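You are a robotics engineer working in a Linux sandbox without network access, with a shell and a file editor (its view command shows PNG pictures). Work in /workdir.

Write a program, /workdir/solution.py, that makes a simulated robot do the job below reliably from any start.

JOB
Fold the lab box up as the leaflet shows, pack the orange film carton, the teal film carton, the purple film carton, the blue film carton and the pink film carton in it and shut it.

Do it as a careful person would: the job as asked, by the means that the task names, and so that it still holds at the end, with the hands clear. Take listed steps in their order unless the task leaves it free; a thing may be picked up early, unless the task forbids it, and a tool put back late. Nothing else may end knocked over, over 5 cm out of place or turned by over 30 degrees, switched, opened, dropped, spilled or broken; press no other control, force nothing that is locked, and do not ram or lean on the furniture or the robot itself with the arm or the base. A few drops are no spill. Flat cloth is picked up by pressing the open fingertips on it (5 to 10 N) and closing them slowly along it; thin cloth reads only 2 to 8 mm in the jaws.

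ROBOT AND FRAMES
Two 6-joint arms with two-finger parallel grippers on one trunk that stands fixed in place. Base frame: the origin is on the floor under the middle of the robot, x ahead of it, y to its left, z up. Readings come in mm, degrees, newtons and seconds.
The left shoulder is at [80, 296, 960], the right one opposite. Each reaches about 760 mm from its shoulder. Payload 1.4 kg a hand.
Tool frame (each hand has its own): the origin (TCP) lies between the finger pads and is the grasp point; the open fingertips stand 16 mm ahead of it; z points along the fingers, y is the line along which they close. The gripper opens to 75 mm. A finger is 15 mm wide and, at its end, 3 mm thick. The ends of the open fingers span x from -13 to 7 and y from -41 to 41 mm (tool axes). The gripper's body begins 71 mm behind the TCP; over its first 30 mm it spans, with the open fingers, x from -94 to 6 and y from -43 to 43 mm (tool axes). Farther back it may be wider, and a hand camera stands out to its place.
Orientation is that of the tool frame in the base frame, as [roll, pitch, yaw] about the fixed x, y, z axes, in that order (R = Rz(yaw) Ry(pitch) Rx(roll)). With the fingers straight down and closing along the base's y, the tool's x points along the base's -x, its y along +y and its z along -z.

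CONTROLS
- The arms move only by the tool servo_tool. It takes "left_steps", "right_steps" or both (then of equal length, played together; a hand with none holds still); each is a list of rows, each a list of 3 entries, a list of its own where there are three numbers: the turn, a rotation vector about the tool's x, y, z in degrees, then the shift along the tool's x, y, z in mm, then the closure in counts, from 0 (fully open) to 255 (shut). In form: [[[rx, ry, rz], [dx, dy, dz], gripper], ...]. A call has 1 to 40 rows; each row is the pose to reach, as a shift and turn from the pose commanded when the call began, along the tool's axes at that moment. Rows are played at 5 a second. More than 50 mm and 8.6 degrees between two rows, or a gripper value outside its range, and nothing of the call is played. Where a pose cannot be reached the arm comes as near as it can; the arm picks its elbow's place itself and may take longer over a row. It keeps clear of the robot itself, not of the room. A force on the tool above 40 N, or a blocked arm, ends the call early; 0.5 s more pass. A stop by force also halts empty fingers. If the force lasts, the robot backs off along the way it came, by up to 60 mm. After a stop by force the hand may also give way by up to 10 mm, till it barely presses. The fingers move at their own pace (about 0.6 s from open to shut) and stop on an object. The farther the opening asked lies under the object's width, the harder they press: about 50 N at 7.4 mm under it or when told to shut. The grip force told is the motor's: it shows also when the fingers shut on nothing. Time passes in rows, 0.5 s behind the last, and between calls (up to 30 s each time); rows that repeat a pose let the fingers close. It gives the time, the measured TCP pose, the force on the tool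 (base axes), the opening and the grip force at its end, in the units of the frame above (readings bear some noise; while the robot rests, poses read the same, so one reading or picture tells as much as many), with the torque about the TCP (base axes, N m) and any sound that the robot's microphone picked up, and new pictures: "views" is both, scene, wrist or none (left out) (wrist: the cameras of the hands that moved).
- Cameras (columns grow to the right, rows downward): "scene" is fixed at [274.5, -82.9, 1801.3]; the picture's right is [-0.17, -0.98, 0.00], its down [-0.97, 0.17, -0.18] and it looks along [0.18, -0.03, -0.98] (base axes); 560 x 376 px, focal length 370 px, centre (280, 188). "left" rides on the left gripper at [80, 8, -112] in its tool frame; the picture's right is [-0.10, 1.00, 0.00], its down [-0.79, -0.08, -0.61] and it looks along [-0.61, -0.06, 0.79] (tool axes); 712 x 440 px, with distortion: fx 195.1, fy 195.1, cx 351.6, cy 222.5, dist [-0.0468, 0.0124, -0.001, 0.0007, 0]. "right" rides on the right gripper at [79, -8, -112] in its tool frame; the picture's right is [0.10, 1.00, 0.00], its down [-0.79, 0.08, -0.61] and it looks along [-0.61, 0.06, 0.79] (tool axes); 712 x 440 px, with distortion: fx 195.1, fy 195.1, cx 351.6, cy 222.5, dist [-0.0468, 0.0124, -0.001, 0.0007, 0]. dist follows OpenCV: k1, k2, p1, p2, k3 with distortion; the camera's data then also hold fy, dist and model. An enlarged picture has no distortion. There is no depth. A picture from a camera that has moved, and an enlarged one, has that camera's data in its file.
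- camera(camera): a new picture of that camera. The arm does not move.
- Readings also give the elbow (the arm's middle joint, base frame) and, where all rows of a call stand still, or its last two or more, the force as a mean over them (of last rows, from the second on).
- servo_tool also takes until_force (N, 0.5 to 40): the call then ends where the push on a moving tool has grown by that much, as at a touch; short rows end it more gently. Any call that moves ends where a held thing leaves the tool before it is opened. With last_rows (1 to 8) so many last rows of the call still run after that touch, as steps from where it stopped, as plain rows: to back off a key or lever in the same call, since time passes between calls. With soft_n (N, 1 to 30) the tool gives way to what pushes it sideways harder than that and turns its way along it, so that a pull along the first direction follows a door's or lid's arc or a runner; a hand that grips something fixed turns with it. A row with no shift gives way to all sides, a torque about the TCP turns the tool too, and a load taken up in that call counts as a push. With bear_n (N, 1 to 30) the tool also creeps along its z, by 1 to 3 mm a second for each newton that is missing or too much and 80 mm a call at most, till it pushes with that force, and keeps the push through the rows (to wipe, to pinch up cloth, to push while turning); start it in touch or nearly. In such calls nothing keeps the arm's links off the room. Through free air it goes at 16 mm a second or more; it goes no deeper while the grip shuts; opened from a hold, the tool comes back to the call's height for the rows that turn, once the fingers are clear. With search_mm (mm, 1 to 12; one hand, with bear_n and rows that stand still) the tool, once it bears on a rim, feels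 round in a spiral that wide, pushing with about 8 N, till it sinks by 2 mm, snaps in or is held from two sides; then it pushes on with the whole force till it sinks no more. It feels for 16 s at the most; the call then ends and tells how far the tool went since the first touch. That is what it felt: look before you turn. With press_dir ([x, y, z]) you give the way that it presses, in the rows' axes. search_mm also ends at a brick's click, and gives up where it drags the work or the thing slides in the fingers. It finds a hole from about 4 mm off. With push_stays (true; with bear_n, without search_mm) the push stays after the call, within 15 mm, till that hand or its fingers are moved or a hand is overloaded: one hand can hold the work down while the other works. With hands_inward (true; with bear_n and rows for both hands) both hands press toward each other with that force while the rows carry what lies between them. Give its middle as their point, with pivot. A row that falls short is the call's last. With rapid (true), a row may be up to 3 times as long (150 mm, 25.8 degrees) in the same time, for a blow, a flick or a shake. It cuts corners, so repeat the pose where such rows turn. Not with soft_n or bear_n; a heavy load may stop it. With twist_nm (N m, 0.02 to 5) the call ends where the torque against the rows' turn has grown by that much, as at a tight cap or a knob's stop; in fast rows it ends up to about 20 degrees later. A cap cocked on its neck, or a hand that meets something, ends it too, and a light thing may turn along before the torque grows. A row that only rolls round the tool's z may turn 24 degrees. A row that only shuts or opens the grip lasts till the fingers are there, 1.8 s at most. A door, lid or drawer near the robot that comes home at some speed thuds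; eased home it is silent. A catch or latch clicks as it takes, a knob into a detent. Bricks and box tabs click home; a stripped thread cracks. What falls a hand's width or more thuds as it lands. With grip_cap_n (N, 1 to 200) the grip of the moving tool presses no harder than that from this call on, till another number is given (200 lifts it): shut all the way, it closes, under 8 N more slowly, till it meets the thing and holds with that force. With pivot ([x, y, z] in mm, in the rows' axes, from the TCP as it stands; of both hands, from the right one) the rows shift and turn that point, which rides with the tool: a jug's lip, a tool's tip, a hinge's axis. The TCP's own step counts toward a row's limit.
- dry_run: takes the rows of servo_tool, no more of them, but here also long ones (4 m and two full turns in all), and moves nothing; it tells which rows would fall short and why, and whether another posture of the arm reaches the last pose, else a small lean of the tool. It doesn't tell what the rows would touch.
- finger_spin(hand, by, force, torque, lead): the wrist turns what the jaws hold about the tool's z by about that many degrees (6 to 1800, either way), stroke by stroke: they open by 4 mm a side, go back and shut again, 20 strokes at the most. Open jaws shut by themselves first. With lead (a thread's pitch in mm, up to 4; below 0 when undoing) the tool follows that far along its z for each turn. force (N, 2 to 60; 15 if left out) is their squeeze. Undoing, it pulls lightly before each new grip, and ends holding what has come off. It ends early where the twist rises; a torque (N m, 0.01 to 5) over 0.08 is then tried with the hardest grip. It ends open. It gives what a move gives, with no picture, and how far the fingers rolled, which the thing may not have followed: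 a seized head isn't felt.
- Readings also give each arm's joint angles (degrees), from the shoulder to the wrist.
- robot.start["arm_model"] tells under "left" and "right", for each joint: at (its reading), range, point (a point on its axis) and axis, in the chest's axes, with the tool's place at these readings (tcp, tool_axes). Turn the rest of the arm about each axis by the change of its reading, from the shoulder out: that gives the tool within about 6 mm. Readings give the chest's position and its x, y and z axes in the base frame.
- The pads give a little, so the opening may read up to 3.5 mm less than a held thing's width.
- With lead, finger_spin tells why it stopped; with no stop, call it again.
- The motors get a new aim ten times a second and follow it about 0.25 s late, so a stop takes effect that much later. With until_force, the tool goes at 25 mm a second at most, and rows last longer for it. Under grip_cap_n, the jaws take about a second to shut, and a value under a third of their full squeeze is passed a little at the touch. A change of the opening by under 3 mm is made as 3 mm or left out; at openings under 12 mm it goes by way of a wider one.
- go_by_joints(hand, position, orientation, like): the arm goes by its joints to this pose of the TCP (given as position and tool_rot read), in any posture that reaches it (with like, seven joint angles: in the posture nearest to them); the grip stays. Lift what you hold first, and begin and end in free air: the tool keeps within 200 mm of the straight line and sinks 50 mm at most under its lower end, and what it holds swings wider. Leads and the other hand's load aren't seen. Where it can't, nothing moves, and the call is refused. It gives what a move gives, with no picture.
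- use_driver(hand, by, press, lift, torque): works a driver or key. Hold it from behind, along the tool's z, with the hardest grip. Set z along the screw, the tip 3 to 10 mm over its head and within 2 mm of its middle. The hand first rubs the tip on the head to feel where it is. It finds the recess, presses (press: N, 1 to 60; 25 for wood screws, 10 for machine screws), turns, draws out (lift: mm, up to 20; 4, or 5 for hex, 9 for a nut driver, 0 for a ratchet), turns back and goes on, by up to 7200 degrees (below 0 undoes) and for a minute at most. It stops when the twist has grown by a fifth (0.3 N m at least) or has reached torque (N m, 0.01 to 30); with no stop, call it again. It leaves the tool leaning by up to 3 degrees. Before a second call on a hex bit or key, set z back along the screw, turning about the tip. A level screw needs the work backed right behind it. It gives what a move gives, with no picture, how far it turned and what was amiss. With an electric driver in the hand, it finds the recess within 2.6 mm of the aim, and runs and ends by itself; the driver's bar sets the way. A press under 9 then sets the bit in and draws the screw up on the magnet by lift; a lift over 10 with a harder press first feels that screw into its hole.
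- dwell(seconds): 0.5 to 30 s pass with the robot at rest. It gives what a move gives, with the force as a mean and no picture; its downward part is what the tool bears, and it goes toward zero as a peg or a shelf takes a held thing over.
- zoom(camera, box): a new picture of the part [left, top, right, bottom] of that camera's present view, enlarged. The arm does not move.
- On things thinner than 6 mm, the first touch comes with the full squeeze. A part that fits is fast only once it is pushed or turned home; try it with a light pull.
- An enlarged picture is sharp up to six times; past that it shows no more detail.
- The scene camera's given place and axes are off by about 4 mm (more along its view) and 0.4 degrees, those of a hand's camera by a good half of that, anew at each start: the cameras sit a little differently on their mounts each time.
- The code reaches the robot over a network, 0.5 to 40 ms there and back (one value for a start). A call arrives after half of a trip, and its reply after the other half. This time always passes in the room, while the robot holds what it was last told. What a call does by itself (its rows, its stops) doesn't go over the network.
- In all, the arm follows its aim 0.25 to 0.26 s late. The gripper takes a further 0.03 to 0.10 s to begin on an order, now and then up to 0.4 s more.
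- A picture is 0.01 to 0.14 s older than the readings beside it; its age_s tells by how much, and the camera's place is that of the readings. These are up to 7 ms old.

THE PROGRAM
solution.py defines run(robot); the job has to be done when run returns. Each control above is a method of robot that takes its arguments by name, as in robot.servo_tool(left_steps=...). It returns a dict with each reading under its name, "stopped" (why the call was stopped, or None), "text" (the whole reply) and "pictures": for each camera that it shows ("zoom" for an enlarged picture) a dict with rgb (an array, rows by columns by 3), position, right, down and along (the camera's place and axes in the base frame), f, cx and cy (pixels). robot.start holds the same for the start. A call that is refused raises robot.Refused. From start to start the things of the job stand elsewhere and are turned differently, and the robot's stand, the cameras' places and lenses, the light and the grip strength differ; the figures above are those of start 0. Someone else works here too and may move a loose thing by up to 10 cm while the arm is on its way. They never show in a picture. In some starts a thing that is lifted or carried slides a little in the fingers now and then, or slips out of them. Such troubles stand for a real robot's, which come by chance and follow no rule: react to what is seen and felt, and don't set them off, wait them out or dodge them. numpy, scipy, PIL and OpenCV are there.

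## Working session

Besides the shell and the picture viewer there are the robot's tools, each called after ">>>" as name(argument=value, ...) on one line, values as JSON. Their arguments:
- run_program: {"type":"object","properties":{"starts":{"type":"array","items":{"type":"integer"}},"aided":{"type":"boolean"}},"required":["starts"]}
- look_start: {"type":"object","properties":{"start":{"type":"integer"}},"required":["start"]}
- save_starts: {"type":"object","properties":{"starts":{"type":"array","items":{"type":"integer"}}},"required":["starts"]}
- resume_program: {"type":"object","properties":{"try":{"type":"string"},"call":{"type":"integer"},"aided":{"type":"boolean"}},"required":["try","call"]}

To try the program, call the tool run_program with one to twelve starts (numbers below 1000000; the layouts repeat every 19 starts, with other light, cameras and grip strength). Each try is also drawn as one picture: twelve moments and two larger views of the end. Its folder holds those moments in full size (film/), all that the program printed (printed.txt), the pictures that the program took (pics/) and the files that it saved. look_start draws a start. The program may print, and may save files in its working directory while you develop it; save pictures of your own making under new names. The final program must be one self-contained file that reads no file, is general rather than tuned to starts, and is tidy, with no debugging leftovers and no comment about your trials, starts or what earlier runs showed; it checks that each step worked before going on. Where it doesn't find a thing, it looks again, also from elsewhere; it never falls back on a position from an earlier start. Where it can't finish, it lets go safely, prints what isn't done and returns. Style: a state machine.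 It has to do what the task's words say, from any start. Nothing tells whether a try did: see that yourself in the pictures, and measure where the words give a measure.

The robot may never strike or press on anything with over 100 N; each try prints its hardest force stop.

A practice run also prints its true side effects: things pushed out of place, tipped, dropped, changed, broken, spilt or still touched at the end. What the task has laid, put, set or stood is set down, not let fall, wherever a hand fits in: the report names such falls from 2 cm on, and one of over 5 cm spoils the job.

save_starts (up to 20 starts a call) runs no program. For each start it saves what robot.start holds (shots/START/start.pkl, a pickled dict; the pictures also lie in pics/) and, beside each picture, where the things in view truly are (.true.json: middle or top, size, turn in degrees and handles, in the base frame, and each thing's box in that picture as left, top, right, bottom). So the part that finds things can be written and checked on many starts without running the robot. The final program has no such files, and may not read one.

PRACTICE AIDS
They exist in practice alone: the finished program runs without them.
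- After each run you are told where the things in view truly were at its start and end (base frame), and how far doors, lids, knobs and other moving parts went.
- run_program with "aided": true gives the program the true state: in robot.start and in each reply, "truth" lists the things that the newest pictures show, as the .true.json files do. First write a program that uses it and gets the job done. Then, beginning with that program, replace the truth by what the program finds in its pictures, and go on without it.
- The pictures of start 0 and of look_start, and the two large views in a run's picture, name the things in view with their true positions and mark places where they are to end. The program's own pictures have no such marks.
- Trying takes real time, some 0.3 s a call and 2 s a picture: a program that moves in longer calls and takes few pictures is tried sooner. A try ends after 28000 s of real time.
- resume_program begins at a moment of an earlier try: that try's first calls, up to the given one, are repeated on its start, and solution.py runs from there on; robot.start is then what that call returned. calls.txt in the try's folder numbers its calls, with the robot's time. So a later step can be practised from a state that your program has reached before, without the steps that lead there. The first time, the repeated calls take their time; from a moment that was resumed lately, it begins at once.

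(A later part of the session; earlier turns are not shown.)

>>> run_program(starts=[4,11,7,8,19,3], aided=true)

```text
start 4: the program ran to its end; ended at 2224 s after 1029 calls; force stops 0; side effects: none; picture: runs/111_start4/film.png
truly, at the start (base frame, mm): lab box middle [332.0, 152.0, 741.0], turned -179.0 degrees; orange film carton middle [531.0, 87.0, 754.0], turned 21.0 degrees; lab box inside top [332.0, 151.0, 743.0], turned -179.0 degrees; teal film carton middle [627.0, 211.0, 754.0], turned -11.0 degrees; purple film carton middle [522.0, 15.0, 754.0], turned -11.0 degrees; blue film carton middle [504.0, -87.0, 758.0], turned -10.0 degrees; pink film carton middle [524.0, -216.0, 758.0], turned 40.0 degrees; lab box right side middle [226.0, 151.0, 741.0], turned to -0.0 degrees (shut 90.0, open 0.0); lab box back wall middle [333.0, 52.0, 741.0], turned to -0.0 degrees (shut 90.0, open 0.0); lab box right back ear middle [228.0, 51.0, 741.0], turned to 0.0 degrees (shut 90.0, open 0.0); lab box front wall middle [331.0, 253.0, 741.0], turned to -0.0 degrees (shut 90.0, open 0.0); lab box left side middle [437.0, 154.0, 741.0], turned to -0.0 degrees (shut 90.0, open 0.0); lab box right front ear middle [225.0, 253.0, 741.0], turned to -0.0 degrees (shut 90.0, open 0.0); lab box wall top middle [330.0, 280.0, 741.0], turned to -0.0 degrees (shut 90.0, open 0.0); lab box left back ear middle [438.0, 53.0, 741.0], turned to 0.0 degrees (shut 90.0, open 0.0); lab box inner wall middle [330.0, 307.0, 741.0], turned to 0.0 degrees (shut 90.0, open 0.0)
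truly, at the end (base frame, mm): lab box middle [341.0, 23.0, 741.0], turned -179.0 degrees; lab box inside top [341.0, 22.0, 743.0], turned -179.0 degrees; lab box wall top middle [340.0, 97.0, 789.0], turned to 93.7 degrees (shut 90.0, open 0.0); yellow-dotted cap middle [315.0, 475.0, 746.0], turned 90.0 degrees; lab box front wall middle [340.0, 100.0, 766.0], turned to 89.4 degrees (shut 90.0, open 0.0); lab box right front ear middle [288.0, 96.0, 766.0], turned to 89.6 degrees (shut 90.0, open 0.0); lab box inner wall middle [341.0, 93.0, 765.0], turned to 85.4 degrees (shut 90.0, open 0.0); blue-dotted cap middle [410.0, 475.0, 746.0], turned 90.0 degrees; lab box back wall middle [342.0, -54.0, 766.0], turned to 87.6 degrees (shut 90.0, open 0.0); green-taped lens middle [315.0, 565.0, 773.0], turned -105.0 degrees; lab box left back ear middle [397.0, -50.0, 766.0], turned to 89.4 degrees (shut 90.0, open 0.0); green-dotted cap middle [220.0, 535.0, 746.0], turned 90.0 degrees; lab box lid middle [341.0, 16.0, 786.0], turned to 95.1 degrees (shut 90.0, open 0.0); white-taped lens middle [415.0, 565.0, 776.0], turned -95.0 degrees; lab box right side middle [260.0, 23.0, 766.0], turned to 89.7 degrees (shut 90.0, open 0.0); lab box right lid wing middle [264.0, 18.0, 768.0], turned to 90.0 degrees (shut 90.0, open 0.0)
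truly, parts that move: lab box right side turns from 90 (shut) to 0 (open) degrees: -0 at the start, -0 to 145.8 on the way, 89.7 at the end; lab box back wall turns from 90 (shut) to 0 (open) degrees: -0 at the start, -35.6 to 90.5 on the way, 87.6 at the end; lab box right back ear turns from 90 (shut) to 0 (open) degrees: 0 at the start, -26.9 to 172 on the way, 89.7 at the end; lab box front wall turns from 90 (shut) to 0 (open) degrees: -0 at the start, -0.1 to 90.6 on the way, 89.4 at the end; lab box left side turns from 90 (shut) to 0 (open) degrees: -0 at the start, -0 to 148.6 on the way, 89.7 at the end; lab box right front ear turns from 90 (shut) to 0 (open) degrees: -0 at the start, -26.9 to 145.8 on the way, 89.6 at the end; lab box wall top turns from 90 (shut) to 0 (open) degrees: -0 at the start, -0.1 to 97.6 on the way, 93.7 at the end; lab box left back ear turns from 90 (shut) to 0 (open) degrees: 0 at the start, -35.6 to 145.7 on the way, 89.4 at the end
The box is folded, packed and shut.

start 11: the program ran to its end; ended at 945 s after 475 calls; force stops 1, the hardest at 40 N; side effects: none; picture: runs/111_start11/film.png
truly, at the start (base frame, mm): lab box middle [339.0, 134.0, 741.0], turned 163.0 degrees; orange film carton middle [676.0, 296.0, 754.0], turned -43.0 degrees; lab box inside top [338.0, 132.0, 743.0], turned 163.0 degrees; teal film carton middle [559.0, 257.0, 754.0], turned -35.0 degrees; purple film carton middle [563.0, 90.0, 754.0], turned 139.0 degrees; blue film carton middle [486.0, -100.0, 758.0], turned -145.0 degrees; pink film carton middle [454.0, -192.0, 758.0], turned 140.0 degrees; lab box lid middle [281.0, -54.0, 741.0], turned to 0.0 degrees (shut 90.0, open 0.0); lab box right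 lid wing middle [189.0, -28.0, 741.0], turned to 0.0 degrees (shut 90.0, open 0.0); lab box lid flap middle [254.0, -140.0, 741.0], turned to 0.0 degrees (shut 90.0, open 0.0); lab box back wall middle [309.0, 38.0, 741.0], turned to -0.0 degrees (shut 90.0, open 0.0); lab box left lid wing middle [371.0, -84.0, 741.0], turned to 0.0 degrees (shut 90.0, open 0.0); lab box right back ear middle [208.0, 69.0, 741.0], turned to 0.0 degrees (shut 90.0, open 0.0); lab box left back ear middle [410.0, 7.0, 741.0], turned to 0.0 degrees (shut 90.0, open 0.0); lab box right side middle [238.0, 165.0, 741.0], turned to -0.0 degrees (shut 90.0, open 0.0); lab box right front ear middle [268.0, 263.0, 741.0], turned to -0.0 degrees (shut 90.0, open 0.0)
truly, at the end (base frame, mm): lab box middle [347.0, 43.0, 742.0], turned -176.0 degrees; orange film carton middle [676.0, 296.0, 754.0], turned -43.0 degrees; lab box inside top [348.0, 41.0, 743.0], turned -176.0 degrees; teal film carton middle [280.0, 416.0, 754.0], turned -75.0 degrees; purple film carton middle [338.0, 414.0, 754.0], turned 105.0 degrees; blue film carton middle [545.0, -151.0, 758.0], turned 90.0 degrees; pink film carton middle [546.0, -220.0, 758.0], turned 90.0 degrees; lab box lid flap middle [366.0, -243.0, 742.0], turned to 0.0 degrees (shut 90.0, open 0.0); lab box inner wall middle [337.0, 198.0, 742.0], turned to -0.0 degrees (shut 90.0, open 0.0); lab box wall top middle [339.0, 171.0, 742.0], turned to 0.2 degrees (shut 90.0, open 0.0); lab box right lid wing middle [265.0, -162.0, 742.0], turned to 0.1 degrees (shut 90.0, open 0.0); lab box front wall middle [341.0, 144.0, 742.0], turned to 0.0 degrees (shut 90.0, open 0.0); lab box lid middle [360.0, -153.0, 742.0], turned to -0.0 degrees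 (shut 90.0, open 0.0); lab box left front ear middle [430.0, 150.0, 765.0], turned to -13.2 degrees (shut 90.0, open 0.0); lab box right front ear middle [235.0, 138.0, 742.0], turned to 0.0 degrees (shut 90.0, open 0.0); lab box left lid wing middle [456.0, -150.0, 742.0], turned to 0.1 degrees (shut 90.0, open 0.0)
truly, parts that move: lab box lid turns from 90 (shut) to 0 (open) degrees: 0 at the start, 0 to 0 on the way, -0 at the end; lab box right lid wing turns from 90 (shut) to 0 (open) degrees: 0 at the start, 0 to 0.1 on the way, 0.1 at the end; lab box lid flap turns from 90 (shut) to 0 (open) degrees: 0 at the start, 0 to 0 on the way, 0 at the end; lab box back wall turns from 90 (shut) to 0 (open) degrees: -0 at the start, -0 to -0 on the way, 0 at the end; lab box left lid wing turns from 90 (shut) to 0 (open) degrees: 0 at the start, 0 to 0.1 on the way, 0.1 at the end; lab box right back ear turns from 90 (shut) to 0 (open) degrees: 0 at the start, 0 to 0.1 on the way, 0.1 at the end; lab box left back ear turns from 90 (shut) to 0 (open) degrees: 0 at the start, -27.9 to 0 on the way, -13.2 at the end; lab box right side turns from 90 (shut) to 0 (open) degrees: -0 at the start, -0 to 2.7 on the way, 0 at the end
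Not done: 'fold sides' and all that follows it, because stopped in row 14 (left hand): the arm was blocked (arm near the robot's body); the commanded pose is now the measured one.

start 7: the program ran to its end; ended at 1913 s after 872 calls; force stops 1, the hardest at 40 N; side effects: none; picture: runs/111_start7/film.png
truly, at the start (base frame, mm): lab box middle [327.0, 110.0, 741.0], turned -168.0 degrees; orange film carton middle [585.0, 394.0, 754.0], turned 154.0 degrees; lab box inside top [327.0, 109.0, 743.0], turned -168.0 degrees; teal film carton middle [626.0, 60.0, 754.0], turned -79.0 degrees; purple film carton middle [541.0, 175.0, 754.0], turned 90.0 degrees; blue film carton middle [546.0, 16.0, 758.0], turned -84.0 degrees; pink film carton middle [519.0, 98.0, 758.0], turned 169.0 degrees; lab box lid middle [369.0, -81.0, 741.0], turned to 0.0 degrees (shut 90.0, open 0.0); lab box inner wall middle [293.0, 262.0, 741.0], turned to 0.0 degrees (shut 90.0, open 0.0); lab box right lid wing middle [276.0, -105.0, 741.0], turned to 0.0 degrees (shut 90.0, open 0.0); lab box wall top middle [299.0, 236.0, 741.0], turned to -0.0 degrees (shut 90.0, open 0.0); lab box left front ear middle [408.0, 233.0, 741.0], turned to -0.0 degrees (shut 90.0, open 0.0); lab box front wall middle [305.0, 209.0, 741.0], turned to -0.0 degrees (shut 90.0, open 0.0); lab box back wall middle [348.0, 12.0, 741.0], turned to -0.0 degrees (shut 90.0, open 0.0); lab box right back ear middle [245.0, -10.0, 741.0], turned to 0.0 degrees (shut 90.0, open 0.0); lab box lid flap middle [388.0, -170.0, 741.0], turned to 0.0 degrees (shut 90.0, open 0.0)
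truly, at the end (base frame, mm): lab box middle [345.0, 29.0, 741.0], turned 180.0 degrees; lab box inside top [345.0, 27.0, 743.0], turned 180.0 degrees; lab box wall top middle [345.0, 102.0, 789.0], turned to 93.3 degrees (shut 90.0, open 0.0); lab box front wall middle [345.0, 105.0, 766.0], turned to 89.4 degrees (shut 90.0, open 0.0); lab box right front ear middle [293.0, 102.0, 766.0], turned to 89.6 degrees (shut 90.0, open 0.0); lab box inner wall middle [345.0, 98.0, 765.0], turned to 85.9 degrees (shut 90.0, open 0.0); lab box lid flap middle [345.0, 94.0, 763.0], turned to 84.6 degrees (shut 90.0, open 0.0); lab box back wall middle [345.0, -49.0, 766.0], turned to 87.6 degrees (shut 90.0, open 0.0); lab box lid middle [345.0, 21.0, 786.0], turned to 95.1 degrees (shut 90.0, open 0.0); lab box left back ear middle [399.0, -45.0, 766.0], turned to 89.4 degrees (shut 90.0, open 0.0); lab box right side middle [263.0, 29.0, 766.0], turned to 89.8 degrees (shut 90.0, open 0.0); lab box right lid wing middle [268.0, 24.0, 768.0], turned to 89.6 degrees (shut 90.0, open 0.0); yellow-dotted cap middle [365.0, 575.0, 746.0], turned 90.0 degrees; lab box left side middle [427.0, 28.0, 766.0], turned to 89.8 degrees (shut 90.0, open 0.0); lab box left lid wing middle [418.0, 24.0, 768.0], turned to 101.2 degrees (shut 90.0, open 0.0); blue-dotted cap middle [460.0, 575.0, 746.0], turned 90.0 degrees
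truly, parts that move: lab box lid turns from 90 (shut) to 0 (open) degrees: 0 at the start, -17.5 to 95.1 on the way, 95.1 at the end; lab box inner wall turns from 90 (shut) to 0 (open) degrees: 0 at the start, 0 to 129.2 on the way, 85.9 at the end; lab box right lid wing turns from 90 (shut) to 0 (open) degrees: 0 at the start, 0 to 156.2 on the way, 89.6 at the end; lab box wall top turns from 90 (shut) to 0 (open) degrees: -0 at the start, -0.5 to 95 on the way, 93.3 at the end; lab box left front ear turns from 90 (shut) to 0 (open) degrees: -0 at the start, -27.9 to 141.6 on the way, 89.6 at the end; lab box front wall turns from 90 (shut) to 0 (open) degrees: -0 at the start, -0.1 to 90.6 on the way, 89.4 at the end; lab box back wall turns from 90 (shut) to 0 (open) degrees: -0 at the start, -0.1 to 90.5 on the way, 87.6 at the end; lab box right back ear turns from 90 (shut) to 0 (open) degrees: 0 at the start, -27.9 to 154.9 on the way, 89.7 at the end
The box is folded, packed and shut.

start 8: the program ran to its end; ended at 1921 s after 910 calls; force stops 0; side effects: none; picture: runs/111_start8/film.png
truly, at the start (base frame, mm): lab box middle [332.0, 26.0, 741.0], turned 173.0 degrees; orange film carton middle [370.0, 309.0, 754.0], turned 34.0 degrees; lab box inside top [331.0, 25.0, 743.0], turned 173.0 degrees; teal film carton middle [511.0, 356.0, 754.0], turned -177.0 degrees; purple film carton middle [538.0, 54.0, 754.0], turned -69.0 degrees; blue film carton middle [502.0, -155.0, 758.0], turned -170.0 degrees; pink film carton middle [510.0, -221.0, 758.0], turned 180.0 degrees; lab box wall top middle [348.0, 154.0, 741.0], turned to -0.0 degrees (shut 90.0, open 0.0); lab box front wall middle [345.0, 126.0,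 741.0], turned to -0.0 degrees (shut 90.0, open 0.0); lab box right front ear middle [240.0, 142.0, 741.0], turned to -0.0 degrees (shut 90.0, open 0.0); lab box inner wall middle [352.0, 180.0, 741.0], turned to 0.0 degrees (shut 90.0, open 0.0); lab box right side middle [227.0, 40.0, 741.0], turned to -0.0 degrees (shut 90.0, open 0.0); lab box left front ear middle [449.0, 115.0, 741.0], turned to -0.0 degrees (shut 90.0, open 0.0); lab box lid flap middle [295.0, -258.0, 741.0], turned to 0.0 degrees (shut 90.0, open 0.0); lab box left side middle [436.0, 13.0, 741.0], turned to -0.0 degrees (shut 90.0, open 0.0); lab box back wall middle [319.0, -73.0, 741.0], turned to -0.0 degrees (shut 90.0, open 0.0)
truly, at the end (base frame, mm): lab box middle [348.0, 27.0, 741.0], turned -178.0 degrees; lab box inside top [348.0, 25.0, 743.0], turned -178.0 degrees; lab box wall top middle [346.0, 100.0, 790.0], turned to 81.9 degrees (shut 90.0, open 0.0); lab box front wall middle [345.0, 103.0, 766.0], turned to 89.5 degrees (shut 90.0, open 0.0); lab box inner wall middle [346.0, 96.0, 767.0], turned to 97.2 degrees (shut 90.0, open 0.0); yellow-dotted cap middle [315.0, 525.0, 746.0], turned 90.0 degrees; lab box back wall middle [351.0, -51.0, 766.0], turned to 87.5 degrees (shut 90.0, open 0.0); blue-dotted cap middle [410.0, 525.0, 746.0], turned 90.0 degrees; lab box left back ear middle [405.0, -45.0, 766.0], turned to 89.6 degrees (shut 90.0, open 0.0); lab box lid middle [348.0, 20.0, 786.0], turned to 95.1 degrees (shut 90.0, open 0.0); lab box right side middle [266.0, 24.0, 766.0], turned to 89.7 degrees (shut 90.0, open 0.0); lab box right lid wing middle [271.0, 19.0, 768.0], turned to 89.6 degrees (shut 90.0, open 0.0); lab box left side middle [430.0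, 29.0, 766.0], turned to 89.7 degrees (shut 90.0, open 0.0); white-dotted cap middle [500.0, 660.0, 746.0], turned 90.0 degrees
truly, parts that move: lab box wall top turns from 90 (shut) to 0 (open) degrees: -0 at the start, -0.4 to 85.7 on the way, 81.9 at the end; lab box front wall turns from 90 (shut) to 0 (open) degrees: -0 at the start, -0.1 to 90.5 on the way, 89.5 at the end; lab box right front ear turns from 90 (shut) to 0 (open) degrees: -0 at the start, -27.9 to 144.6 on the way, 89.6 at the end; lab box inner wall turns from 90 (shut) to 0 (open) degrees: 0 at the start, 0 to 129.3 on the way, 97.2 at the end; lab box right side turns from 90 (shut) to 0 (open) degrees: -0 at the start, -0 to 146.5 on the way, 89.7 at the end; lab box left front ear turns from 90 (shut) to 0 (open) degrees: -0 at the start, -30.3 to 139.9 on the way, 89.6 at the end; lab box lid flap turns from 90 (shut) to 0 (open) degrees: 0 at the start, 0 to 110.2 on the way, 84.6 at the end; lab box left side turns from 90 (shut) to 0 (open) degrees: -0 at the start, -0 to 147.3 on the way, 89.7 at the end
The box is folded, packed and shut.

start 19: the program ran to its end; ended at 2665 s after 1286 calls; force stops 2, the hardest at 40 N; side effects: none; picture: runs/111_start19/film.png
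truly, at the start (base frame, mm): lab box middle [394.0, 88.0, 741.0], turned 159.0 degrees; orange film carton middle [564.0, 309.0, 754.0], turned -103.0 degrees; lab box inside top [393.0, 86.0, 743.0], turned 159.0 degrees; teal film carton middle [631.0, 189.0, 754.0], turned -91.0 degrees; purple film carton middle [604.0, 58.0, 754.0], turned 5.0 degrees; blue film carton middle [562.0, -58.0, 758.0], turned 20.0 degrees; pink film carton middle [727.0, -180.0, 758.0], turned 44.0 degrees; lab box lid middle [323.0, -95.0, 741.0], turned to -0.0 degrees (shut 90.0, open 0.0); lab box right front ear middle [333.0, 222.0, 741.0], turned to -0.0 degrees (shut 90.0, open 0.0); lab box front wall middle [431.0, 182.0, 741.0], turned to -0.0 degrees (shut 90.0, open 0.0); lab box wall top middle [441.0, 207.0, 741.0], turned to -0.0 degrees (shut 90.0, open 0.0); lab box lid flap middle [290.0, -180.0, 741.0], turned to 0.0 degrees (shut 90.0, open 0.0); lab box inner wall middle [450.0, 232.0, 741.0], turned to 0.0 degrees (shut 90.0, open 0.0); lab box right lid wing middle [233.0, -63.0, 741.0], turned to 0.0 degrees (shut 90.0, open 0.0); lab box left lid wing middle [410.0, -132.0, 741.0], turned to 0.0 degrees (shut 90.0, open 0.0); lab box back wall middle [357.0, -6.0, 741.0], turned to -0.0 degrees (shut 90.0, open 0.0)
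truly, at the end (base frame, mm): lab box middle [342.0, 51.0, 741.0], turned -176.0 degrees; lab box inside top [342.0, 50.0, 743.0], turned -176.0 degrees; lab box wall top middle [336.0, 125.0, 790.0], turned to 74.9 degrees (shut 90.0, open 0.0); lab box lid flap middle [337.0, 115.0, 796.0], turned to 91.9 degrees (shut 90.0, open 0.0); lab box front wall middle [336.0, 128.0, 766.0], turned to 89.6 degrees (shut 90.0, open 0.0); lab box inner wall middle [337.0, 121.0, 768.0], turned to 104.0 degrees (shut 90.0, open 0.0); lab box right front ear middle [284.0, 120.0, 766.0], turned to 89.6 degrees (shut 90.0, open 0.0); lab box lid middle [343.0, 42.0, 802.0], turned to 83.2 degrees (shut 90.0, open 0.0); lab box right lid wing middle [265.0, 43.0, 785.0], turned to 90.1 degrees (shut 90.0, open 0.0); lab box left lid wing middle [420.0, 54.0, 785.0], turned to 87.2 degrees (shut 90.0, open 0.0); yellow-dotted cap middle [415.0, 525.0, 746.0], turned 90.0 degrees; lab box right side middle [260.0, 45.0, 766.0], turned to 88.6 degrees (shut 90.0, open 0.0); lab box left side middle [424.0, 58.0, 766.0], turned to 88.6 degrees (shut 90.0, open 0.0); lab box right back ear middle [293.0, -26.0, 766.0], turned to 89.3 degrees (shut 90.0, open 0.0); lab box back wall middle [348.0, -27.0, 766.0], turned to 86.5 degrees (shut 90.0, open 0.0); lab box left back ear middle [403.0, -18.0, 766.0], turned to 89.3 degrees (shut 90.0, open 0.0)
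truly, parts that move: lab box lid turns from 90 (shut) to 0 (open) degrees: -0 at the start, -18.5 to 85.5 on the way, 83.2 at the end; lab box right front ear turns from 90 (shut) to 0 (open) degrees: -0 at the start, -27.9 to 147.2 on the way, 89.6 at the end; lab box front wall turns from 90 (shut) to 0 (open) degrees: -0 at the start, -0.1 to 90.7 on the way, 89.6 at the end; lab box wall top turns from 90 (shut) to 0 (open) degrees: -0 at the start, -6.5 to 80.8 on the way, 74.9 at the end; lab box lid flap turns from 90 (shut) to 0 (open) degrees: 0 at the start, 0 to 113.9 on the way, 91.9 at the end; lab box inner wall turns from 90 (shut) to 0 (open) degrees: 0 at the start, 0 to 133.7 on the way, 104 at the end; lab box right lid wing turns from 90 (shut) to 0 (open) degrees: 0 at the start, 0 to 157.6 on the way, 90.1 at the end; lab box left lid wing turns from 90 (shut) to 0 (open) degrees: 0 at the start, 0 to 142.7 on the way, 87.2 at the end
The box is folded, packed and shut.

start 3: the program ran to its end; ended at 2360 s after 1086 calls; force stops 1, the hardest at 40 N; side effects: none; picture: runs/111_start3/film.png
truly, at the start (base frame, mm): lab box middle [376.0, -61.0, 741.0], turned 152.0 degrees; orange film carton middle [604.0, 83.0, 754.0], turned 18.0 degrees; lab box inside top [376.0, -63.0, 743.0], turned 152.0 degrees; teal film carton middle [483.0, 250.0, 754.0], turned 126.0 degrees; purple film carton middle [548.0, -154.0, 754.0], turned 103.0 degrees; blue film carton middle [506.0, -279.0, 758.0], turned -110.0 degrees; pink film carton middle [624.0, -52.0, 758.0], turned 89.0 degrees; lab box back wall middle [329.0, -150.0, 741.0], turned to -0.0 degrees (shut 90.0, open 0.0); lab box left back ear middle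 [423.0, -199.0, 741.0], turned to 0.0 degrees (shut 90.0, open 0.0); lab box lid middle [285.0, -235.0, 741.0], turned to 0.0 degrees (shut 90.0, open 0.0); lab box left lid wing middle [368.0, -282.0, 741.0], turned to 0.0 degrees (shut 90.0, open 0.0); lab box left side middle [470.0, -110.0, 741.0], turned to -0.0 degrees (shut 90.0, open 0.0); lab box right back ear middle [236.0, -101.0, 741.0], turned to 0.0 degrees (shut 90.0, open 0.0); lab box right lid wing middle [199.0, -193.0, 741.0], turned to 0.0 degrees (shut 90.0, open 0.0); lab box right front ear middle [331.0, 79.0, 741.0], turned to -0.0 degrees (shut 90.0, open 0.0); lab box lid flap middle [242.0, -315.0, 741.0], turned to 0.0 degrees (shut 90.0, open 0.0)
truly, at the end (base frame, mm): lab box middle [343.0, 25.0, 741.0], turned -180.0 degrees; lab box inside top [343.0, 23.0, 743.0], turned -180.0 degrees; yellow-dotted cap middle [365.0, 425.0, 746.0], turned 90.0 degrees; lab box wall top middle [342.0, 98.0, 789.0], turned to 94.8 degrees (shut 90.0, open 0.0); lab box front wall middle [342.0, 101.0, 766.0], turned to 89.4 degrees (shut 90.0, open 0.0); blue-dotted cap middle [460.0, 425.0, 746.0], turned 90.0 degrees; green-dotted cap middle [270.0, 485.0, 746.0], turned 90.0 degrees; lab box right front ear middle [290.0, 98.0, 766.0], turned to 89.6 degrees (shut 90.0, open 0.0); lab box inner wall middle [342.0, 94.0, 765.0], turned to 84.4 degrees (shut 90.0, open 0.0); lab box back wall middle [343.0, -53.0, 766.0], turned to 87.5 degrees (shut 90.0, open 0.0); white-taped lens middle [465.0, 515.0, 776.0], turned -95.0 degrees; lab box left back ear middle [398.0, -49.0, 766.0], turned to 89.4 degrees (shut 90.0, open 0.0); lab box lid middle [343.0, 18.0, 786.0], turned to 95.1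 degrees (shut 90.0, open 0.0); lab box right side middle [261.0, 24.0, 766.0], turned to 89.8 degrees (shut 90.0, open 0.0); lab box right lid wing middle [266.0, 19.0, 768.0], turned to 89.6 degrees (shut 90.0, open 0.0); lab box left side middle [424.0, 25.0, 766.0], turned to 89.8 degrees (shut 90.0, open 0.0)
truly, parts that move: lab box back wall turns from 90 (shut) to 0 (open) degrees: -0 at the start, -43.2 to 90.5 on the way, 87.5 at the end; lab box left back ear turns from 90 (shut) to 0 (open) degrees: 0 at the start, -29.1 to 155 on the way, 89.4 at the end; lab box lid turns from 90 (shut) to 0 (open) degrees: 0 at the start, -22 to 95.1 on the way, 95.1 at the end; lab box left lid wing turns from 90 (shut) to 0 (open) degrees: 0 at the start, 0 to 158.3 on the way, 93.9 at the end; lab box left side turns from 90 (shut) to 0 (open) degrees: -0 at the start, -0 to 147 on the way, 89.8 at the end; lab box right back ear turns from 90 (shut) to 0 (open) degrees: 0 at the start, -24 to 156.9 on the way, 89.4 at the end; lab box right lid wing turns from 90 (shut) to 0 (open) degrees: 0 at the start, 0 to 158.7 on the way, 89.6 at the end; lab box right front ear turns from 90 (shut) to 0 (open) degrees: -0 at the start, -24.1 to 144.6 on the way, 89.6 at the end
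The box is folded, packed and shut.
```

```bash
cd /workdir; ./lg . 1700
```

```text
== 111_start11
box [-1 1 0] [4 6] [6 4] [3 0] [2 0] [-2 5]
# clear_space 66 66 blue r c0 [488 -100 34]; -> z14,-6
held 80 [2.1 0. 0. ] [0. 0. 0.] [0 0 0 0] 5 86 pink r c0 [452 -187 -39]; -> z15,-4 105 teal l c15 [565 261 -31]; -> no 51.9 110 teal l c15 [553 252 -35]; -> z4,0 132 purple l c15 [566 90 -41]; -> z4,0
# place_blank 154
# fold_sides 177 .
TEXT 196 row 17 (left): LEFT fold_sides>lift>stroke .
TEXT 208 row 7 (left): LEFT fold_sides>lift>stroke . . >156 FS 89/87 FFE -20/-13 FBE -12/-13;
look 267 l 0.89 300 NS 6/0 .
TEXT 282 row 14 (left): the arm was blocked (arm near the robot's body) fold_sides>lift>stroke>travel TROUBLE . .
TEXT 328 row 14 (left): the arm was blocked (arm near the robot's body) fold_sides>lift>stroke>travel TROUBLE . . .
TEXT 388 row 14 (left): the arm was blocked (arm near the robot's body) fold_sides>lift>stroke>travel TROUBLE
TEXT 414 stopped (left): FORCE at 40 N  fold_sides>lift>stroke>wait . . . .
TEXT 462 row 14 (left): the arm was blocked (arm near the robot's body) fold_sides>lift>stroke>travel TROUBLE
TROUBLE 468 None
END 475 t=944 FBE -13 FFE -13 FS 87 {MEET stroke x25, TIGHT body travel x11, TIGHT body stroke x14}
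== 111_start19
look 49 r 0.69 131
box [1 0 0] [7 6] [6 8] [3 4] [6 4] [2 4]
# clear_space 66 66 blue r c28 [568 -54 21]; -> z0,-1 88 teal l c51 [637 197 -89]; -> no 58.0 93 teal l c51 [627 188 -92]; -> z-5,6
held 104 [0. 0. 0.] [0. 0. 0.] [-3 4 -4 0] 17
held 107 [0. 0. 0.] [0. 0. 0.] [-4 1 -5 0] 16 114 purple l c28 [607 62 5]; -> z-2,3
drag 135 pink [729 -176 740 49] [-97. -25. 0.] pitch 45 -> [656 -208 740 15] [701 -199 740 -63] 148 pink r c38 [656 -208 15]; -> no 61.0 151 pink r c38 [676 -205 19]; -> z-2,1
TEXT 161 row 6 (right): LEFT clear_space>pick TROUBLE
search pink
# place_blank 188
TROUBLE 298 the blank does not slide place_blank>slide
# fold_sides 348
TEXT 351 row 10 (left):  …… 16,-6
TROUBLE 1128 a carton is out of reach pack
search pink
drag 1154 pink [731 -169 740 36] [-94. -33. 0.] pitch 45 -> [667 -202 740 25] [713 -188 740 35] 1165 pink r c38 [667 -202 25]; -> no 60.8 1168 pink r c65 [690 -202 30]; -> z-4,7
held 1177 [0. 0. 0.] [0. 0. 0.] [21 -4 -20 39] 80
held 1180 [0. 0. 0.] [0. 0. 0.] [25 0 -21 32] 77
put 1188 True [520 -220 740 60] [32 -6 0 46] 1188 pink r c0 [520 -220 60]; -> no 61.3 1191 pink r c15 [549 -189 50]; -> z17,-5
held 1200 [0. 0. 0.] [0. 0. 0.] [-6 2 2 73] 90
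held 1204 [0. 0. 0.] [0. 0. 0.] [-6 1 1 -85] 90
put 1212 True [317 53 743 3] [-6 1 0 -89] {TIGHT joint settle x2, TIGHT joint pull x1}
# shut 1214 lid 59/59 flap 77/67; . lid 84/85 flap 85/92;
TROUBLE 1247 the lid does not stay shut shut
look 1256 l NO 0.50 221 flap 85/92
look 1267 l 0.88 168 lid 70/82 flap 62/92
look 1280 l NO 0.28 201 [4 -31 0] lid 86/83 flap 85/92 lid 89/83 flap 85/92;
END 1286 t=2665 lid 83 NFE 90 front 90 rim 75 flap 92 inner 104 NW 90 FW 87 back 86 NBE 89 FBE 89 NS 89 FFE 90 FS 89
== 111_start3
box [0 0 0] [0 0] [8 3] [0 -1] [4 -5] [-1 1]
# clear_space 66 66 teal l c0 [491 253 -50]; -> no 52.0 69 blue r c0 [510 -284 72]; -> z16,-4 91 orange l c28 [604 83 18]; -> z-4,9 115 teal l c15 [561 263 -52]; -> z3,-5 133 pink r c51 [623 -51 88]; -> z-1,21
held 146 [0. 0. 0.] [0. 0. 0.] [-4 -3 -2 -1] 13
held 149 [0. 0. 0.] [0. 0. 0.] [-2 2 4 -1] 14 {TIGHT joint pick x1}
# place_blank 157
# fold_sides 202 .
look 229 l 0.99 163 [4 2 0] FS 29/26 . >156 FS 89/88 FFE -20/-14 FBE -13/-14; . . . >156 .
# fold_ears 334 >130 . >138 . >130 . >138 . . .
# roll_front_wall 394 . .
look 466 l NO 0.32 197 [70 -161 13] front 24/89
look 469 l NO 0.24 152 [27 16 20] front 93/89 back 0/-20
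l …… , look x16, TIGHT joint persist x18, TIGHT joint travel x7, TIGHT joint withdraw x2}
# square_back_ears 630
look 637 l 0.66 232
look 642 r 0.76 126 FBE 81/80 NBE 86/84 >133
look 650 r 0.74 121 [-4 3 1] FS 88/89 FBE 91/91 >142 {look x1}
# crease_lid 658
look 664 l 0.60 220
look 672 l 0.59 221
look 677 r 0.66 197 [0 5 0] >112 . >124 . >150 . . . >147 . {look x11}
# raise_back_wall 885 .
# pack 926 926 orange l c0 [460 284 75]; -> no 52.2 929 orange l c0 [443 233 67]; -> z6,-2
held 944 [-3.5 0. 0. ] [0. 0. 0.] [0 -3 -6 1] 5 NBE 94/85 NW 97/90; 954 teal l c0 [520 272 -75]; -> z4,-2 NBE 94/85; NBE 94/85; 975 purple r c0 [548 -155 -76]; -> no 52.0 980 purple r c0 [475 -164 -40]; -> z4,-4
look 994 r 0.86 113 NBE 94/85 NBE 94/85; 1004 blue r c0 [436 -316 45]; -> z17,-2
look 1018 r 0.86 118 NBE 94/85 NBE 94/85; 1027 pink r c0 [544 -244 75]; -> z17,-5 NBE 94/85; NBE 94/85;
# shut 1052 NBE 94/85; . . .
END 1086 t=2360 back 88 FBE 89 lid 95 FW 94 FS 90 NBE 89 NW 90 NFE 90 flap 84 rim 95 front 89 inner 84 NS 90 FFE 90
== 111_start4
box [0 0 0] [7 6] [7 5] [5 5] [3 2] [1 0]
# clear_space 66 66 orange l c15 [538 93 21]; -> z4,-3 86 purple l c15 [527 20 -11]; -> z3,-0 106 blue r c15 [507 -85 -10]; -> z15,-5 128 pink r c0 [525 -216 -85]; -> no 60.5 131 pink r c0 [438 -181 -142]; -> z15,-3
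drag 149 teal [634 216 740 -7] [-99. 13. 0.] pitch 32 -> [532 226 740 -9] [533 226 740 -10] 161 teal l c0 [532 226 -9]; -> z4,3
# place_blank 183
# fold_sides 206 .
look 233 l 1.00 169 [4 1 0] FS 27/26
look 247 l 1.00 146 [5 2 1] FS 38/36 >156 . . .
TEXT 319 row 11 (left): LEFT fold_sides>lift>stroke . >156 .
# fold_ears 338 >130 . >138 . >130 . >138 . . .
# roll_front_wall 398 . .
look 470 l NO 0.36 202 [89 -226 13]  …… ear x6}
# crease_lid 632
look 638 l 0.98 166 [4 12 0] . .
TEXT 686 row 11 (right): LEFT crease_lid>lift>stroke . . . . >112 . >124 . >150 . .
TEXT 802 row 9 (right): LEFT crease_lid>lift>stroke . . >147 . {TIGHT joint travel x2, TIGHT body lay_over x1}
# raise_back_wall 835 .
# pack 876 876 orange l c0 [532 116 -90]; -> no 51.9 879 orange l c0 [553 131 -108]; -> z4,0
held 890 [3.1 0. 0. ] [0. 0. 0.] [7 0 1 0] 89
held 894 [2.9 0. 0. ] [0. 0. 0.] [-2 -3 1 0] 90
look 902 l 0.99 92 [5 0 0] NBE 104/86 902 teal l c0 [436 380 -60]; -> z6,-3
look 916 l 0.98 96 [4 0 0] NBE 104/86
look 925 l 0.97 116 [4 1 0] NBE 104/86 925 purple l c0 [484 296 -75]; -> z4,-2 NBE 104/86; 946 blue r c0 [544 -124 -90]; -> no 60.9 951 blue r c36 [483 -179 -113]; -> z16,-5 974 pink r c0 [544 -220 -90]; -> z16,-5 NBE 105/86; NBE 105/86; {look x2}
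# shut 995 lid 58/58 flap 72/67 NBE 105/90; lid 64/66 flap 73/67 NBE 105/90; .
END 1029 t=2223 NS 90 back 88 NBE 90 front 89 FS 90 NFE 90 rim 94 FBE 89 inner 85 FFE 90 flap 85 lid 95 FW 94 NW 90
== 111_start7
box [-1 0 0] [1 -1] [-2 -3] [0 -3] [-4 -1] [-2 1]
# clear_space 66 66 blue r c25 [542 15 -86]; -> z-1,-3 87 pink l c51 [517 99 -12]; -> z16,-5
held 103 [5.4 0. 0. ] [0. 0. 0.] [0 0 0 0] 1 111 orange l c15 [586 393 -24]; -> z5,-4
held 122 [0. 0. 0.] [0. 0. 0.] [2 -10 2 -1] 1 133 teal l c65 [624 57 -79]; -> z-2,-0
held 144 [0. 0. 0.] [0. 0. 0.] [2 -8 2 -1] 9
held 147 [0. 0. 0.] [0. 0. 0.] [-6 2 1 0] 9
put 155 True [460 284 740 -75] [-5 7 0 1] {TIGHT joint travel x1, TIGHT joint pick x1}
# place_blank 155
# fold_sides 177 .
TEXT 198 row 7 (left): LEFT fold_sides>lift>stroke . . >156 FS 87/87 FFE -20/-13 FBE -12/-13; . .
TEXT 285 row 4 (left): FORCE at 40 N  fold_sides>lift> ……  . >156 NS 91/87 NFE -14/-13 NBE 4/-13;
# fold_ears 318 NBE 5/-13; >130 . >138 . >130 . >138 . . .
# roll_front_wall 378 . .
TEXT 419 row 3 (left): LEFT roll_front_wall>roll_front>persist
TEXT 427 heard: click, click roll_front_wall>press_tabs>clasp>persist .
# square_back_ears 433 . >133 . >142 .
# crease_lid 461 .
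TEXT 501 row 11 (right): LEFT crease_lid>lift>stroke . . . . . >112 . >118 . >150 . . . . >147 . >153 .
# raise_back_wall 674 .
# pack 715 715 orange l c0 [340 464 -45]; -> no 51.7 718 orange l c0 [398 455 -45]; -> z8,-1
look 743 l 0.98 87 [4 -2 -1] NBE 95/85 743 teal l c0 [460 284 -75]; -> z6,-4
look 757 l 0.99 94 [4 -1 -1] NBE 95/85 NBE 95/85; 766 purple l c0 [541 172 -92]; -> z5,-1 NBE 95/85; NBE 95/85; 789 blue r c0 [544 -124 -90]; -> z15,-6 NBE 95/85; NBE 95/85; 814 pink l c0 [328 392 0]; -> z20,0 NBE 95/85; NBE 95/85;
# shut 840 lid 60/59 flap 71/65; lid 64/64 flap 72/65; .
END 872 t=1913 lid 95 inner 86 NW 90 rim 93 FFE 90 front 89 back 88 NBE 90 flap 85 FW 101 NFE 90 FS 90 NS 90 FBE 89
== 111_start8
box [0 0 0] [0 -2] [4 3] [1 0] [4 -3] [-4 5]
# clear_space 66 66 orange l c0 [370 307 35]; -> z6,-1 88 purple l c15 [539 54 -68]; -> z4,4
held 102 [-4.7 0. 0. ] [0. 0. 0.] [2 -1 -3 0] 5 110 blue r c36 [506 -158 10]; -> z15,-4 134 pink r c36 [506 -216 0]; -> z15,-4
held 145 [0. 0. 0.] [0. 0. 0.] [8 0 3 -1] 0
held 148 [6.8 0. 0. ] [0. 0. 0.] [1 0 3 -1] 1 156 teal l c0 [515 359 4]; -> z5,-4 {TIGHT joint pick x1}
# place_blank 178
# fold_sides 189
look 202 l 0.99 191 [4 2 0] FS 10/12
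TEXT 208 row 17 (left): LEFT fold_sides>lift>stroke
look 212 l 0.99 186 [5 3 1] FS 12/14
TEXT 218 row 19 (left): LEFT fold_sides>lift>stroke
look 222 l 0.99 186 [5 2 1] FS 15/15 >156 FS 88/88 FF …… . . >156 . {look x1}
# fold_ears 339 >130 . >138 . >130 . >138 . . .
# roll_front_wall 399 . .
TEXT 447 heard: click, click roll_front_wall>press_tabs>clasp>persist . {TIGHT body persist x2, MEET persist x3}
# square_back_ears 453 . >133 . >142 .
# crease_lid 481 . . . . .
TEXT 573 row 2 (right): LEFT crease_lid>lift>stroke .
TEXT 582 row 2 (right): LEFT crease_lid>lift>stroke .
TEXT 592 row 9 (right): LEFT crease_lid>lift>stroke . . >112 . >118 . >150 . .
TEXT 681 row 8 (right): LEFT crease_lid>lift>stroke . . >147 .
# raise_back_wall 714 .
# pack 755 755 orange l c0 [292 404 -30]; -> z8,1 NBE 91/83; 780 teal l c0 [364 428 -75]; -> z7,2
look 794 l 0.98 96 [4 0 0] NBE 91/83 NBE 91/83; 803 purple l c0 [448 284 -90]; -> z5,-1 NBE 91/83; NBE 91/83; 826 blue r c0 [544 -148 -90]; -> z15,-5 NBE 91/83; 851 pink r c0 [544 -220 -90]; -> z14,-5 NBE 91/83; NBE 91/83;
# shut 876 . lid 64/65 flap 71/65; .
END 910 t=1921 rim 82 front 90 NFE 90 inner 97 NS 90 FFE 90 flap 85 FS 90 back 88 lid 95 FW 89 NW 90 NBE 90 FBE 90
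```

```bash
cd /workdir; for s in 4 3; do sed -n '/# roll_front/,/# crease_lid/p' runs/111_start$s/log.txt | grep -v TIGHT | sed 's/the commanded pose is now the measured one//;s/roll_front_wall>//' | tr -s ' ' | cut -c1-170 | head -24; echo; done
```

```text
# roll_front_wall 398 t=826
 look 414 l 1.00 153 inner 6/6
 look 427 l 1.00 157 inner 13/13
 TEXT 437 left hand out of reach: row 5 (row 5: the arm would meet the robot's body; short by 7.0 mm and 1.0 degrees) roll_front>persist
 TEXT 438 left hand out of reach: row 1 (row 1: the arm would meet the robot's body; short by 5.0 mm and 3.0 degrees) roll_front>persist
 TEXT 439 left hand out of reach: row 1 (row 1: the arm would meet the robot's body; short by 4.0 mm and 2.0 degrees) roll_front>persist
 TEXT 454 left hand out of reach: row 1 (row 1: the arm would meet the robot's body; short by 11.0 mm and 1.0 degrees) press_tabs>clasp>persist
 TEXT 455 left hand out of reach: row 1 (row 1: the arm would meet the robot's body; short by 8.0 mm and 1.0 degrees) press_tabs>clasp>persist
 TEXT 456 left hand out of reach: row 1 (row 1: the arm would meet the robot's body; short by 8.0 mm and 1.0 degrees) press_tabs>clasp>persist
 TEXT 459 left hand out of reach: row 1 (row 1: the arm would meet the robot's body; short by 8.0 mm and 1.0 degrees) press_tabs>clasp>persist
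 TEXT 460 left hand out of reach: row 1 (row 1: the arm would meet the robot's body; short by 8.0 mm and 1.0 degrees) press_tabs>clasp>persist
 TEXT 461 left hand out of reach: row 1 (row 1: the arm would meet the robot's body; short by 8.0 mm and 1.0 degrees) press_tabs>clasp>persist
 TEXT 462 left hand out of reach: row 1 (row 1: the arm would meet the robot's body; short by 7.0 mm and 1.0 degrees) press_tabs>clasp>persist
 TEXT 463 left hand out of reach: row 1 (row 1: the arm would meet the robot's body; short by 6.0 mm and 1.0 degrees) press_tabs>clasp>persist
 TEXT 464 left hand out of reach: row 1 (row 1: the arm would meet the robot's body; short by 7.0 mm and 1.0 degrees) press_tabs>clasp>persist
 TEXT 467 left hand out of reach: row 1 (row 1: the arm would meet the robot's body; short by 7.0 mm and 1.0 degrees) press_tabs>clasp>persist
 look 470 l NO 0.36 202 [ 89 -226 13] front 14/89
 look 473 l NO 0.41 196 [ 60 -137 11] front 33/89 back 0/-12
 look 476 l NO 0.42 173 [ 76 -75 17] front 12/89 back 0/-36
TROUBLE 476 the box is not to be seen inspect
 look 485 r NO 0.45 156 [ 18 26 -13] back 0/-10
 look 490 l NO 0.21 131 [ 22 -130 17] front 22/50 lid 0/9
 look 493 l NO 0.17 147 [ -5 -35 5] front 67/50 lid 0/9
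 look 496 l 0.70 243 front 54/50 lid 0/9

# roll_front_wall 394 t=835
 look 410 l 1.00 160 inner 7/7
 look 423 l 1.00 160 inner 12/12
 TEXT 433 left hand out of reach: row 6 (row 6: the arm would meet the robot's body; short by 4.0 mm and 2.0 degrees) roll_front>persist
 TEXT 434 left hand out of reach: row 1 (row 1: the arm would meet the robot's body; short by 16.0 mm and 4.0 degrees) roll_front>persist
 TEXT 435 left hand out of reach: row 1 (row 1: the arm would meet the robot's body; short by 5.0 mm and 3.0 degrees) roll_front>persist
 TEXT 439 left hand out of reach: row 1 (row 1: the arm would meet the robot's body; short by 7.0 mm and 1.0 degrees) press_tabs>clasp>persist
 TEXT 440 left hand out of reach: row 1 (row 1: the arm would meet the robot's body; short by 7.0 mm and 2.0 degrees) press_tabs>clasp>persist
 TEXT 441 left hand out of reach: row 1 (row 1: the arm would meet the robot's body; short by 7.0 mm and 2.0 degrees) press_tabs>clasp>persist
 TEXT 442 left hand out of reach: row 1 (row 1: the arm would meet the robot's body; short by 8.0 mm and 2.0 degrees) press_tabs>clasp>persist
 TEXT 443 left hand out of reach: row 1 (row 1: the arm would meet the robot's body; short by 7.0 mm and 2.0 degrees) press_tabs>clasp>persist
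 TEXT 444 left hand out of reach: row 1 (row 1: the arm would meet the robot's body; short by 6.0 mm and 2.0 degrees) press_tabs>clasp>persist
 TEXT 447 left hand out of reach: row 1 (row 1: the arm would meet the robot's body; short by 6.0 mm and 2.0 degrees) press_tabs>clasp>persist
 TEXT 455 left hand out of reach: row 1 (row 1: the arm would meet the robot's body; short by 10.0 mm and 2.0 degrees) press_tabs>clasp>persist
 look 466 l NO 0.32 197 [ 70 -161 13] front 24/89
 look 469 l NO 0.24 152 [27 16 20] front 93/89 back 0/-20
 look 472 l NO 0.42 193 [ 82 -168 8] front 30/89 back 0/-43
TROUBLE 472 the box is not to be seen inspect
 look 481 r NO 0.34 127 [13 23 -8] back 0/-13
 look 486 l NO 0.25 143 [ 7 -76 0] front 38/51 lid 0/7
 look 489 l 0.67 168 front 48/51 lid 0/7
 TEXT 497 stopped in row 9 (left hand): the held thing left the tool; CPM roll_front>persist
 look 502 r NO 0.35 69 [20 47 3]
 look 531 l NO 0.47 196 [ 2 -4 -1] front 47/90
```

```bash
cd /workdir; sed -n '/look 267/,/look 3[0-9][0-9]/p' runs/111_start11/log.txt | tr -s ' ' | cut -c1-230 | head -16; cat tools/ov.py | cut -c1-200; grep -n "def trace" -A14 src/dev1.py | cut -c1-260
```

```text
 look 267 l 0.89 300 NS 6/0
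 TIGHT 268 {'body': -5} fold_sides>lift>stroke>travel
 TIGHT 270 {'body': -7} fold_sides>lift>stroke
 TEXT 270 left hand out of reach: row 10 (row 10: the arm would meet the robot's body; short by 24.0 mm and 6.0 degrees) fold_sides>lift>stroke
 TIGHT 271 {'body': -4} fold_sides>lift>stroke
 TEXT 271 left hand out of reach: row 1 (row 1: the arm would meet the robot's body; short by 10.0 mm and 2.0 degrees) fold_sides>lift>stroke
 TEXT 272 left hand out of reach: row 2 (row 2: the arm would meet the robot's body; short by 5.0 mm and 1.0 degrees) fold_sides>lift>stroke
 look 281 l 0.93 289 NS 2/0
 TIGHT 282 {'body': -12} fold_sides>lift>stroke>travel
 TEXT 282 stopped in row 14 (left hand): the arm was blocked (arm near the robot's body); CPM fold_sides>lift>stroke>travel
TROUBLE 282 stopped in row 14 (left hand): the arm was blocked (arm near the robot's body); the commanded pose is now the measured one fold_sides>lift>stroke>travel
 TEXT 302 left hand out of reach: row 12 (row 12: the arm would meet the robot's body; short by 13.0 mm and 2.0 degrees) fold_sides>lift>stroke
 TEXT 303 left hand out of reach: row 2 (row 2: the arm would meet the robot's body; short by 9.0 mm and 1.0 degrees) fold_sides>lift>stroke
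 look 313 l 0.94 301 NS 3/0
exec(open('/workdir/tools/env.py').read())
def crop(v,st,lab,W=520,H=400):
    im=overlay(v,st,2);u=v.locate(st,v.visible(st)[0])[1]*2;a,b=np.int32(np.maximum(u.min(0)-25,0)),np.int32(u.max(0)+25);im=im[a[1]:b[1],a[0]:b[0]]
    k=min(W/im.shape[1],H/im.shape[0]);im=cv2.resize(im,None,fx=k,fy=k,interpolation=cv2.INTER_AREA)[:H,:W];o=np.zeros((H,W,3),np.uint8);o[:im.shape[0],:im.shape[1]]=im;cv2.putText(o,lab,(3,14),0,.5,(
def sheet(ims,c=3):
    c=min(c,len(ims))
    while len(ims)%c: ims.append(ims[0]*0)
    cv2.imwrite('view/m.png',np.vstack([np.hstack(ims[i:i+c]) for i in range(0,len(ims),c)])[...,::-1])
if __name__=='__main__':
  k=float(sys.argv[1]);ims=[]
  for a in sys.argv[2:]:
    r,n=a.split(':')
    for i in n.split(','):
        v,d=load_look('runs/%s_start%s/look_%s.pkl'%(*r.split('_'),i.rstrip('r')));st=pickle.load(open('view/replay_%s.pkl'%r,'rb'))[int(i[:-1])] if i[-1]=='r' else d['state'];ims.append(crop(v,st,r+'
  sheet(ims,3 if k<=1 else 2)
39:def trace(fn,names,hands='l',cam='left'):
40-    """log after each move inside function fn"""
41-    def a(rig,r,*a,**k):
42-        w=where()
43-        if not any(f in w for f in fn.split()) or 'travel' in w: return
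44-        S.camera(camera=cam);B=inverse(S.true('lab box'));o=[]
45-        for h in HANDS:
46-            if h[0] in hands: m=rig.arms[h];o+=[h[0],apply(B@m.aim.pose,m.aim.at).round().astype(int),apply(B@m.pose,m.aim.at).round().astype(int),'o%.0f'%m.opening,m.force.round().astype(int)]
47-        save(None);log('  ',S.n,[round(S.ang[n]) if n in S.seen else None for n in names],*o,brief(S.true('lab box'))[[0,1,3]])
48-    wrapm(Rig,'move_together',a)
```

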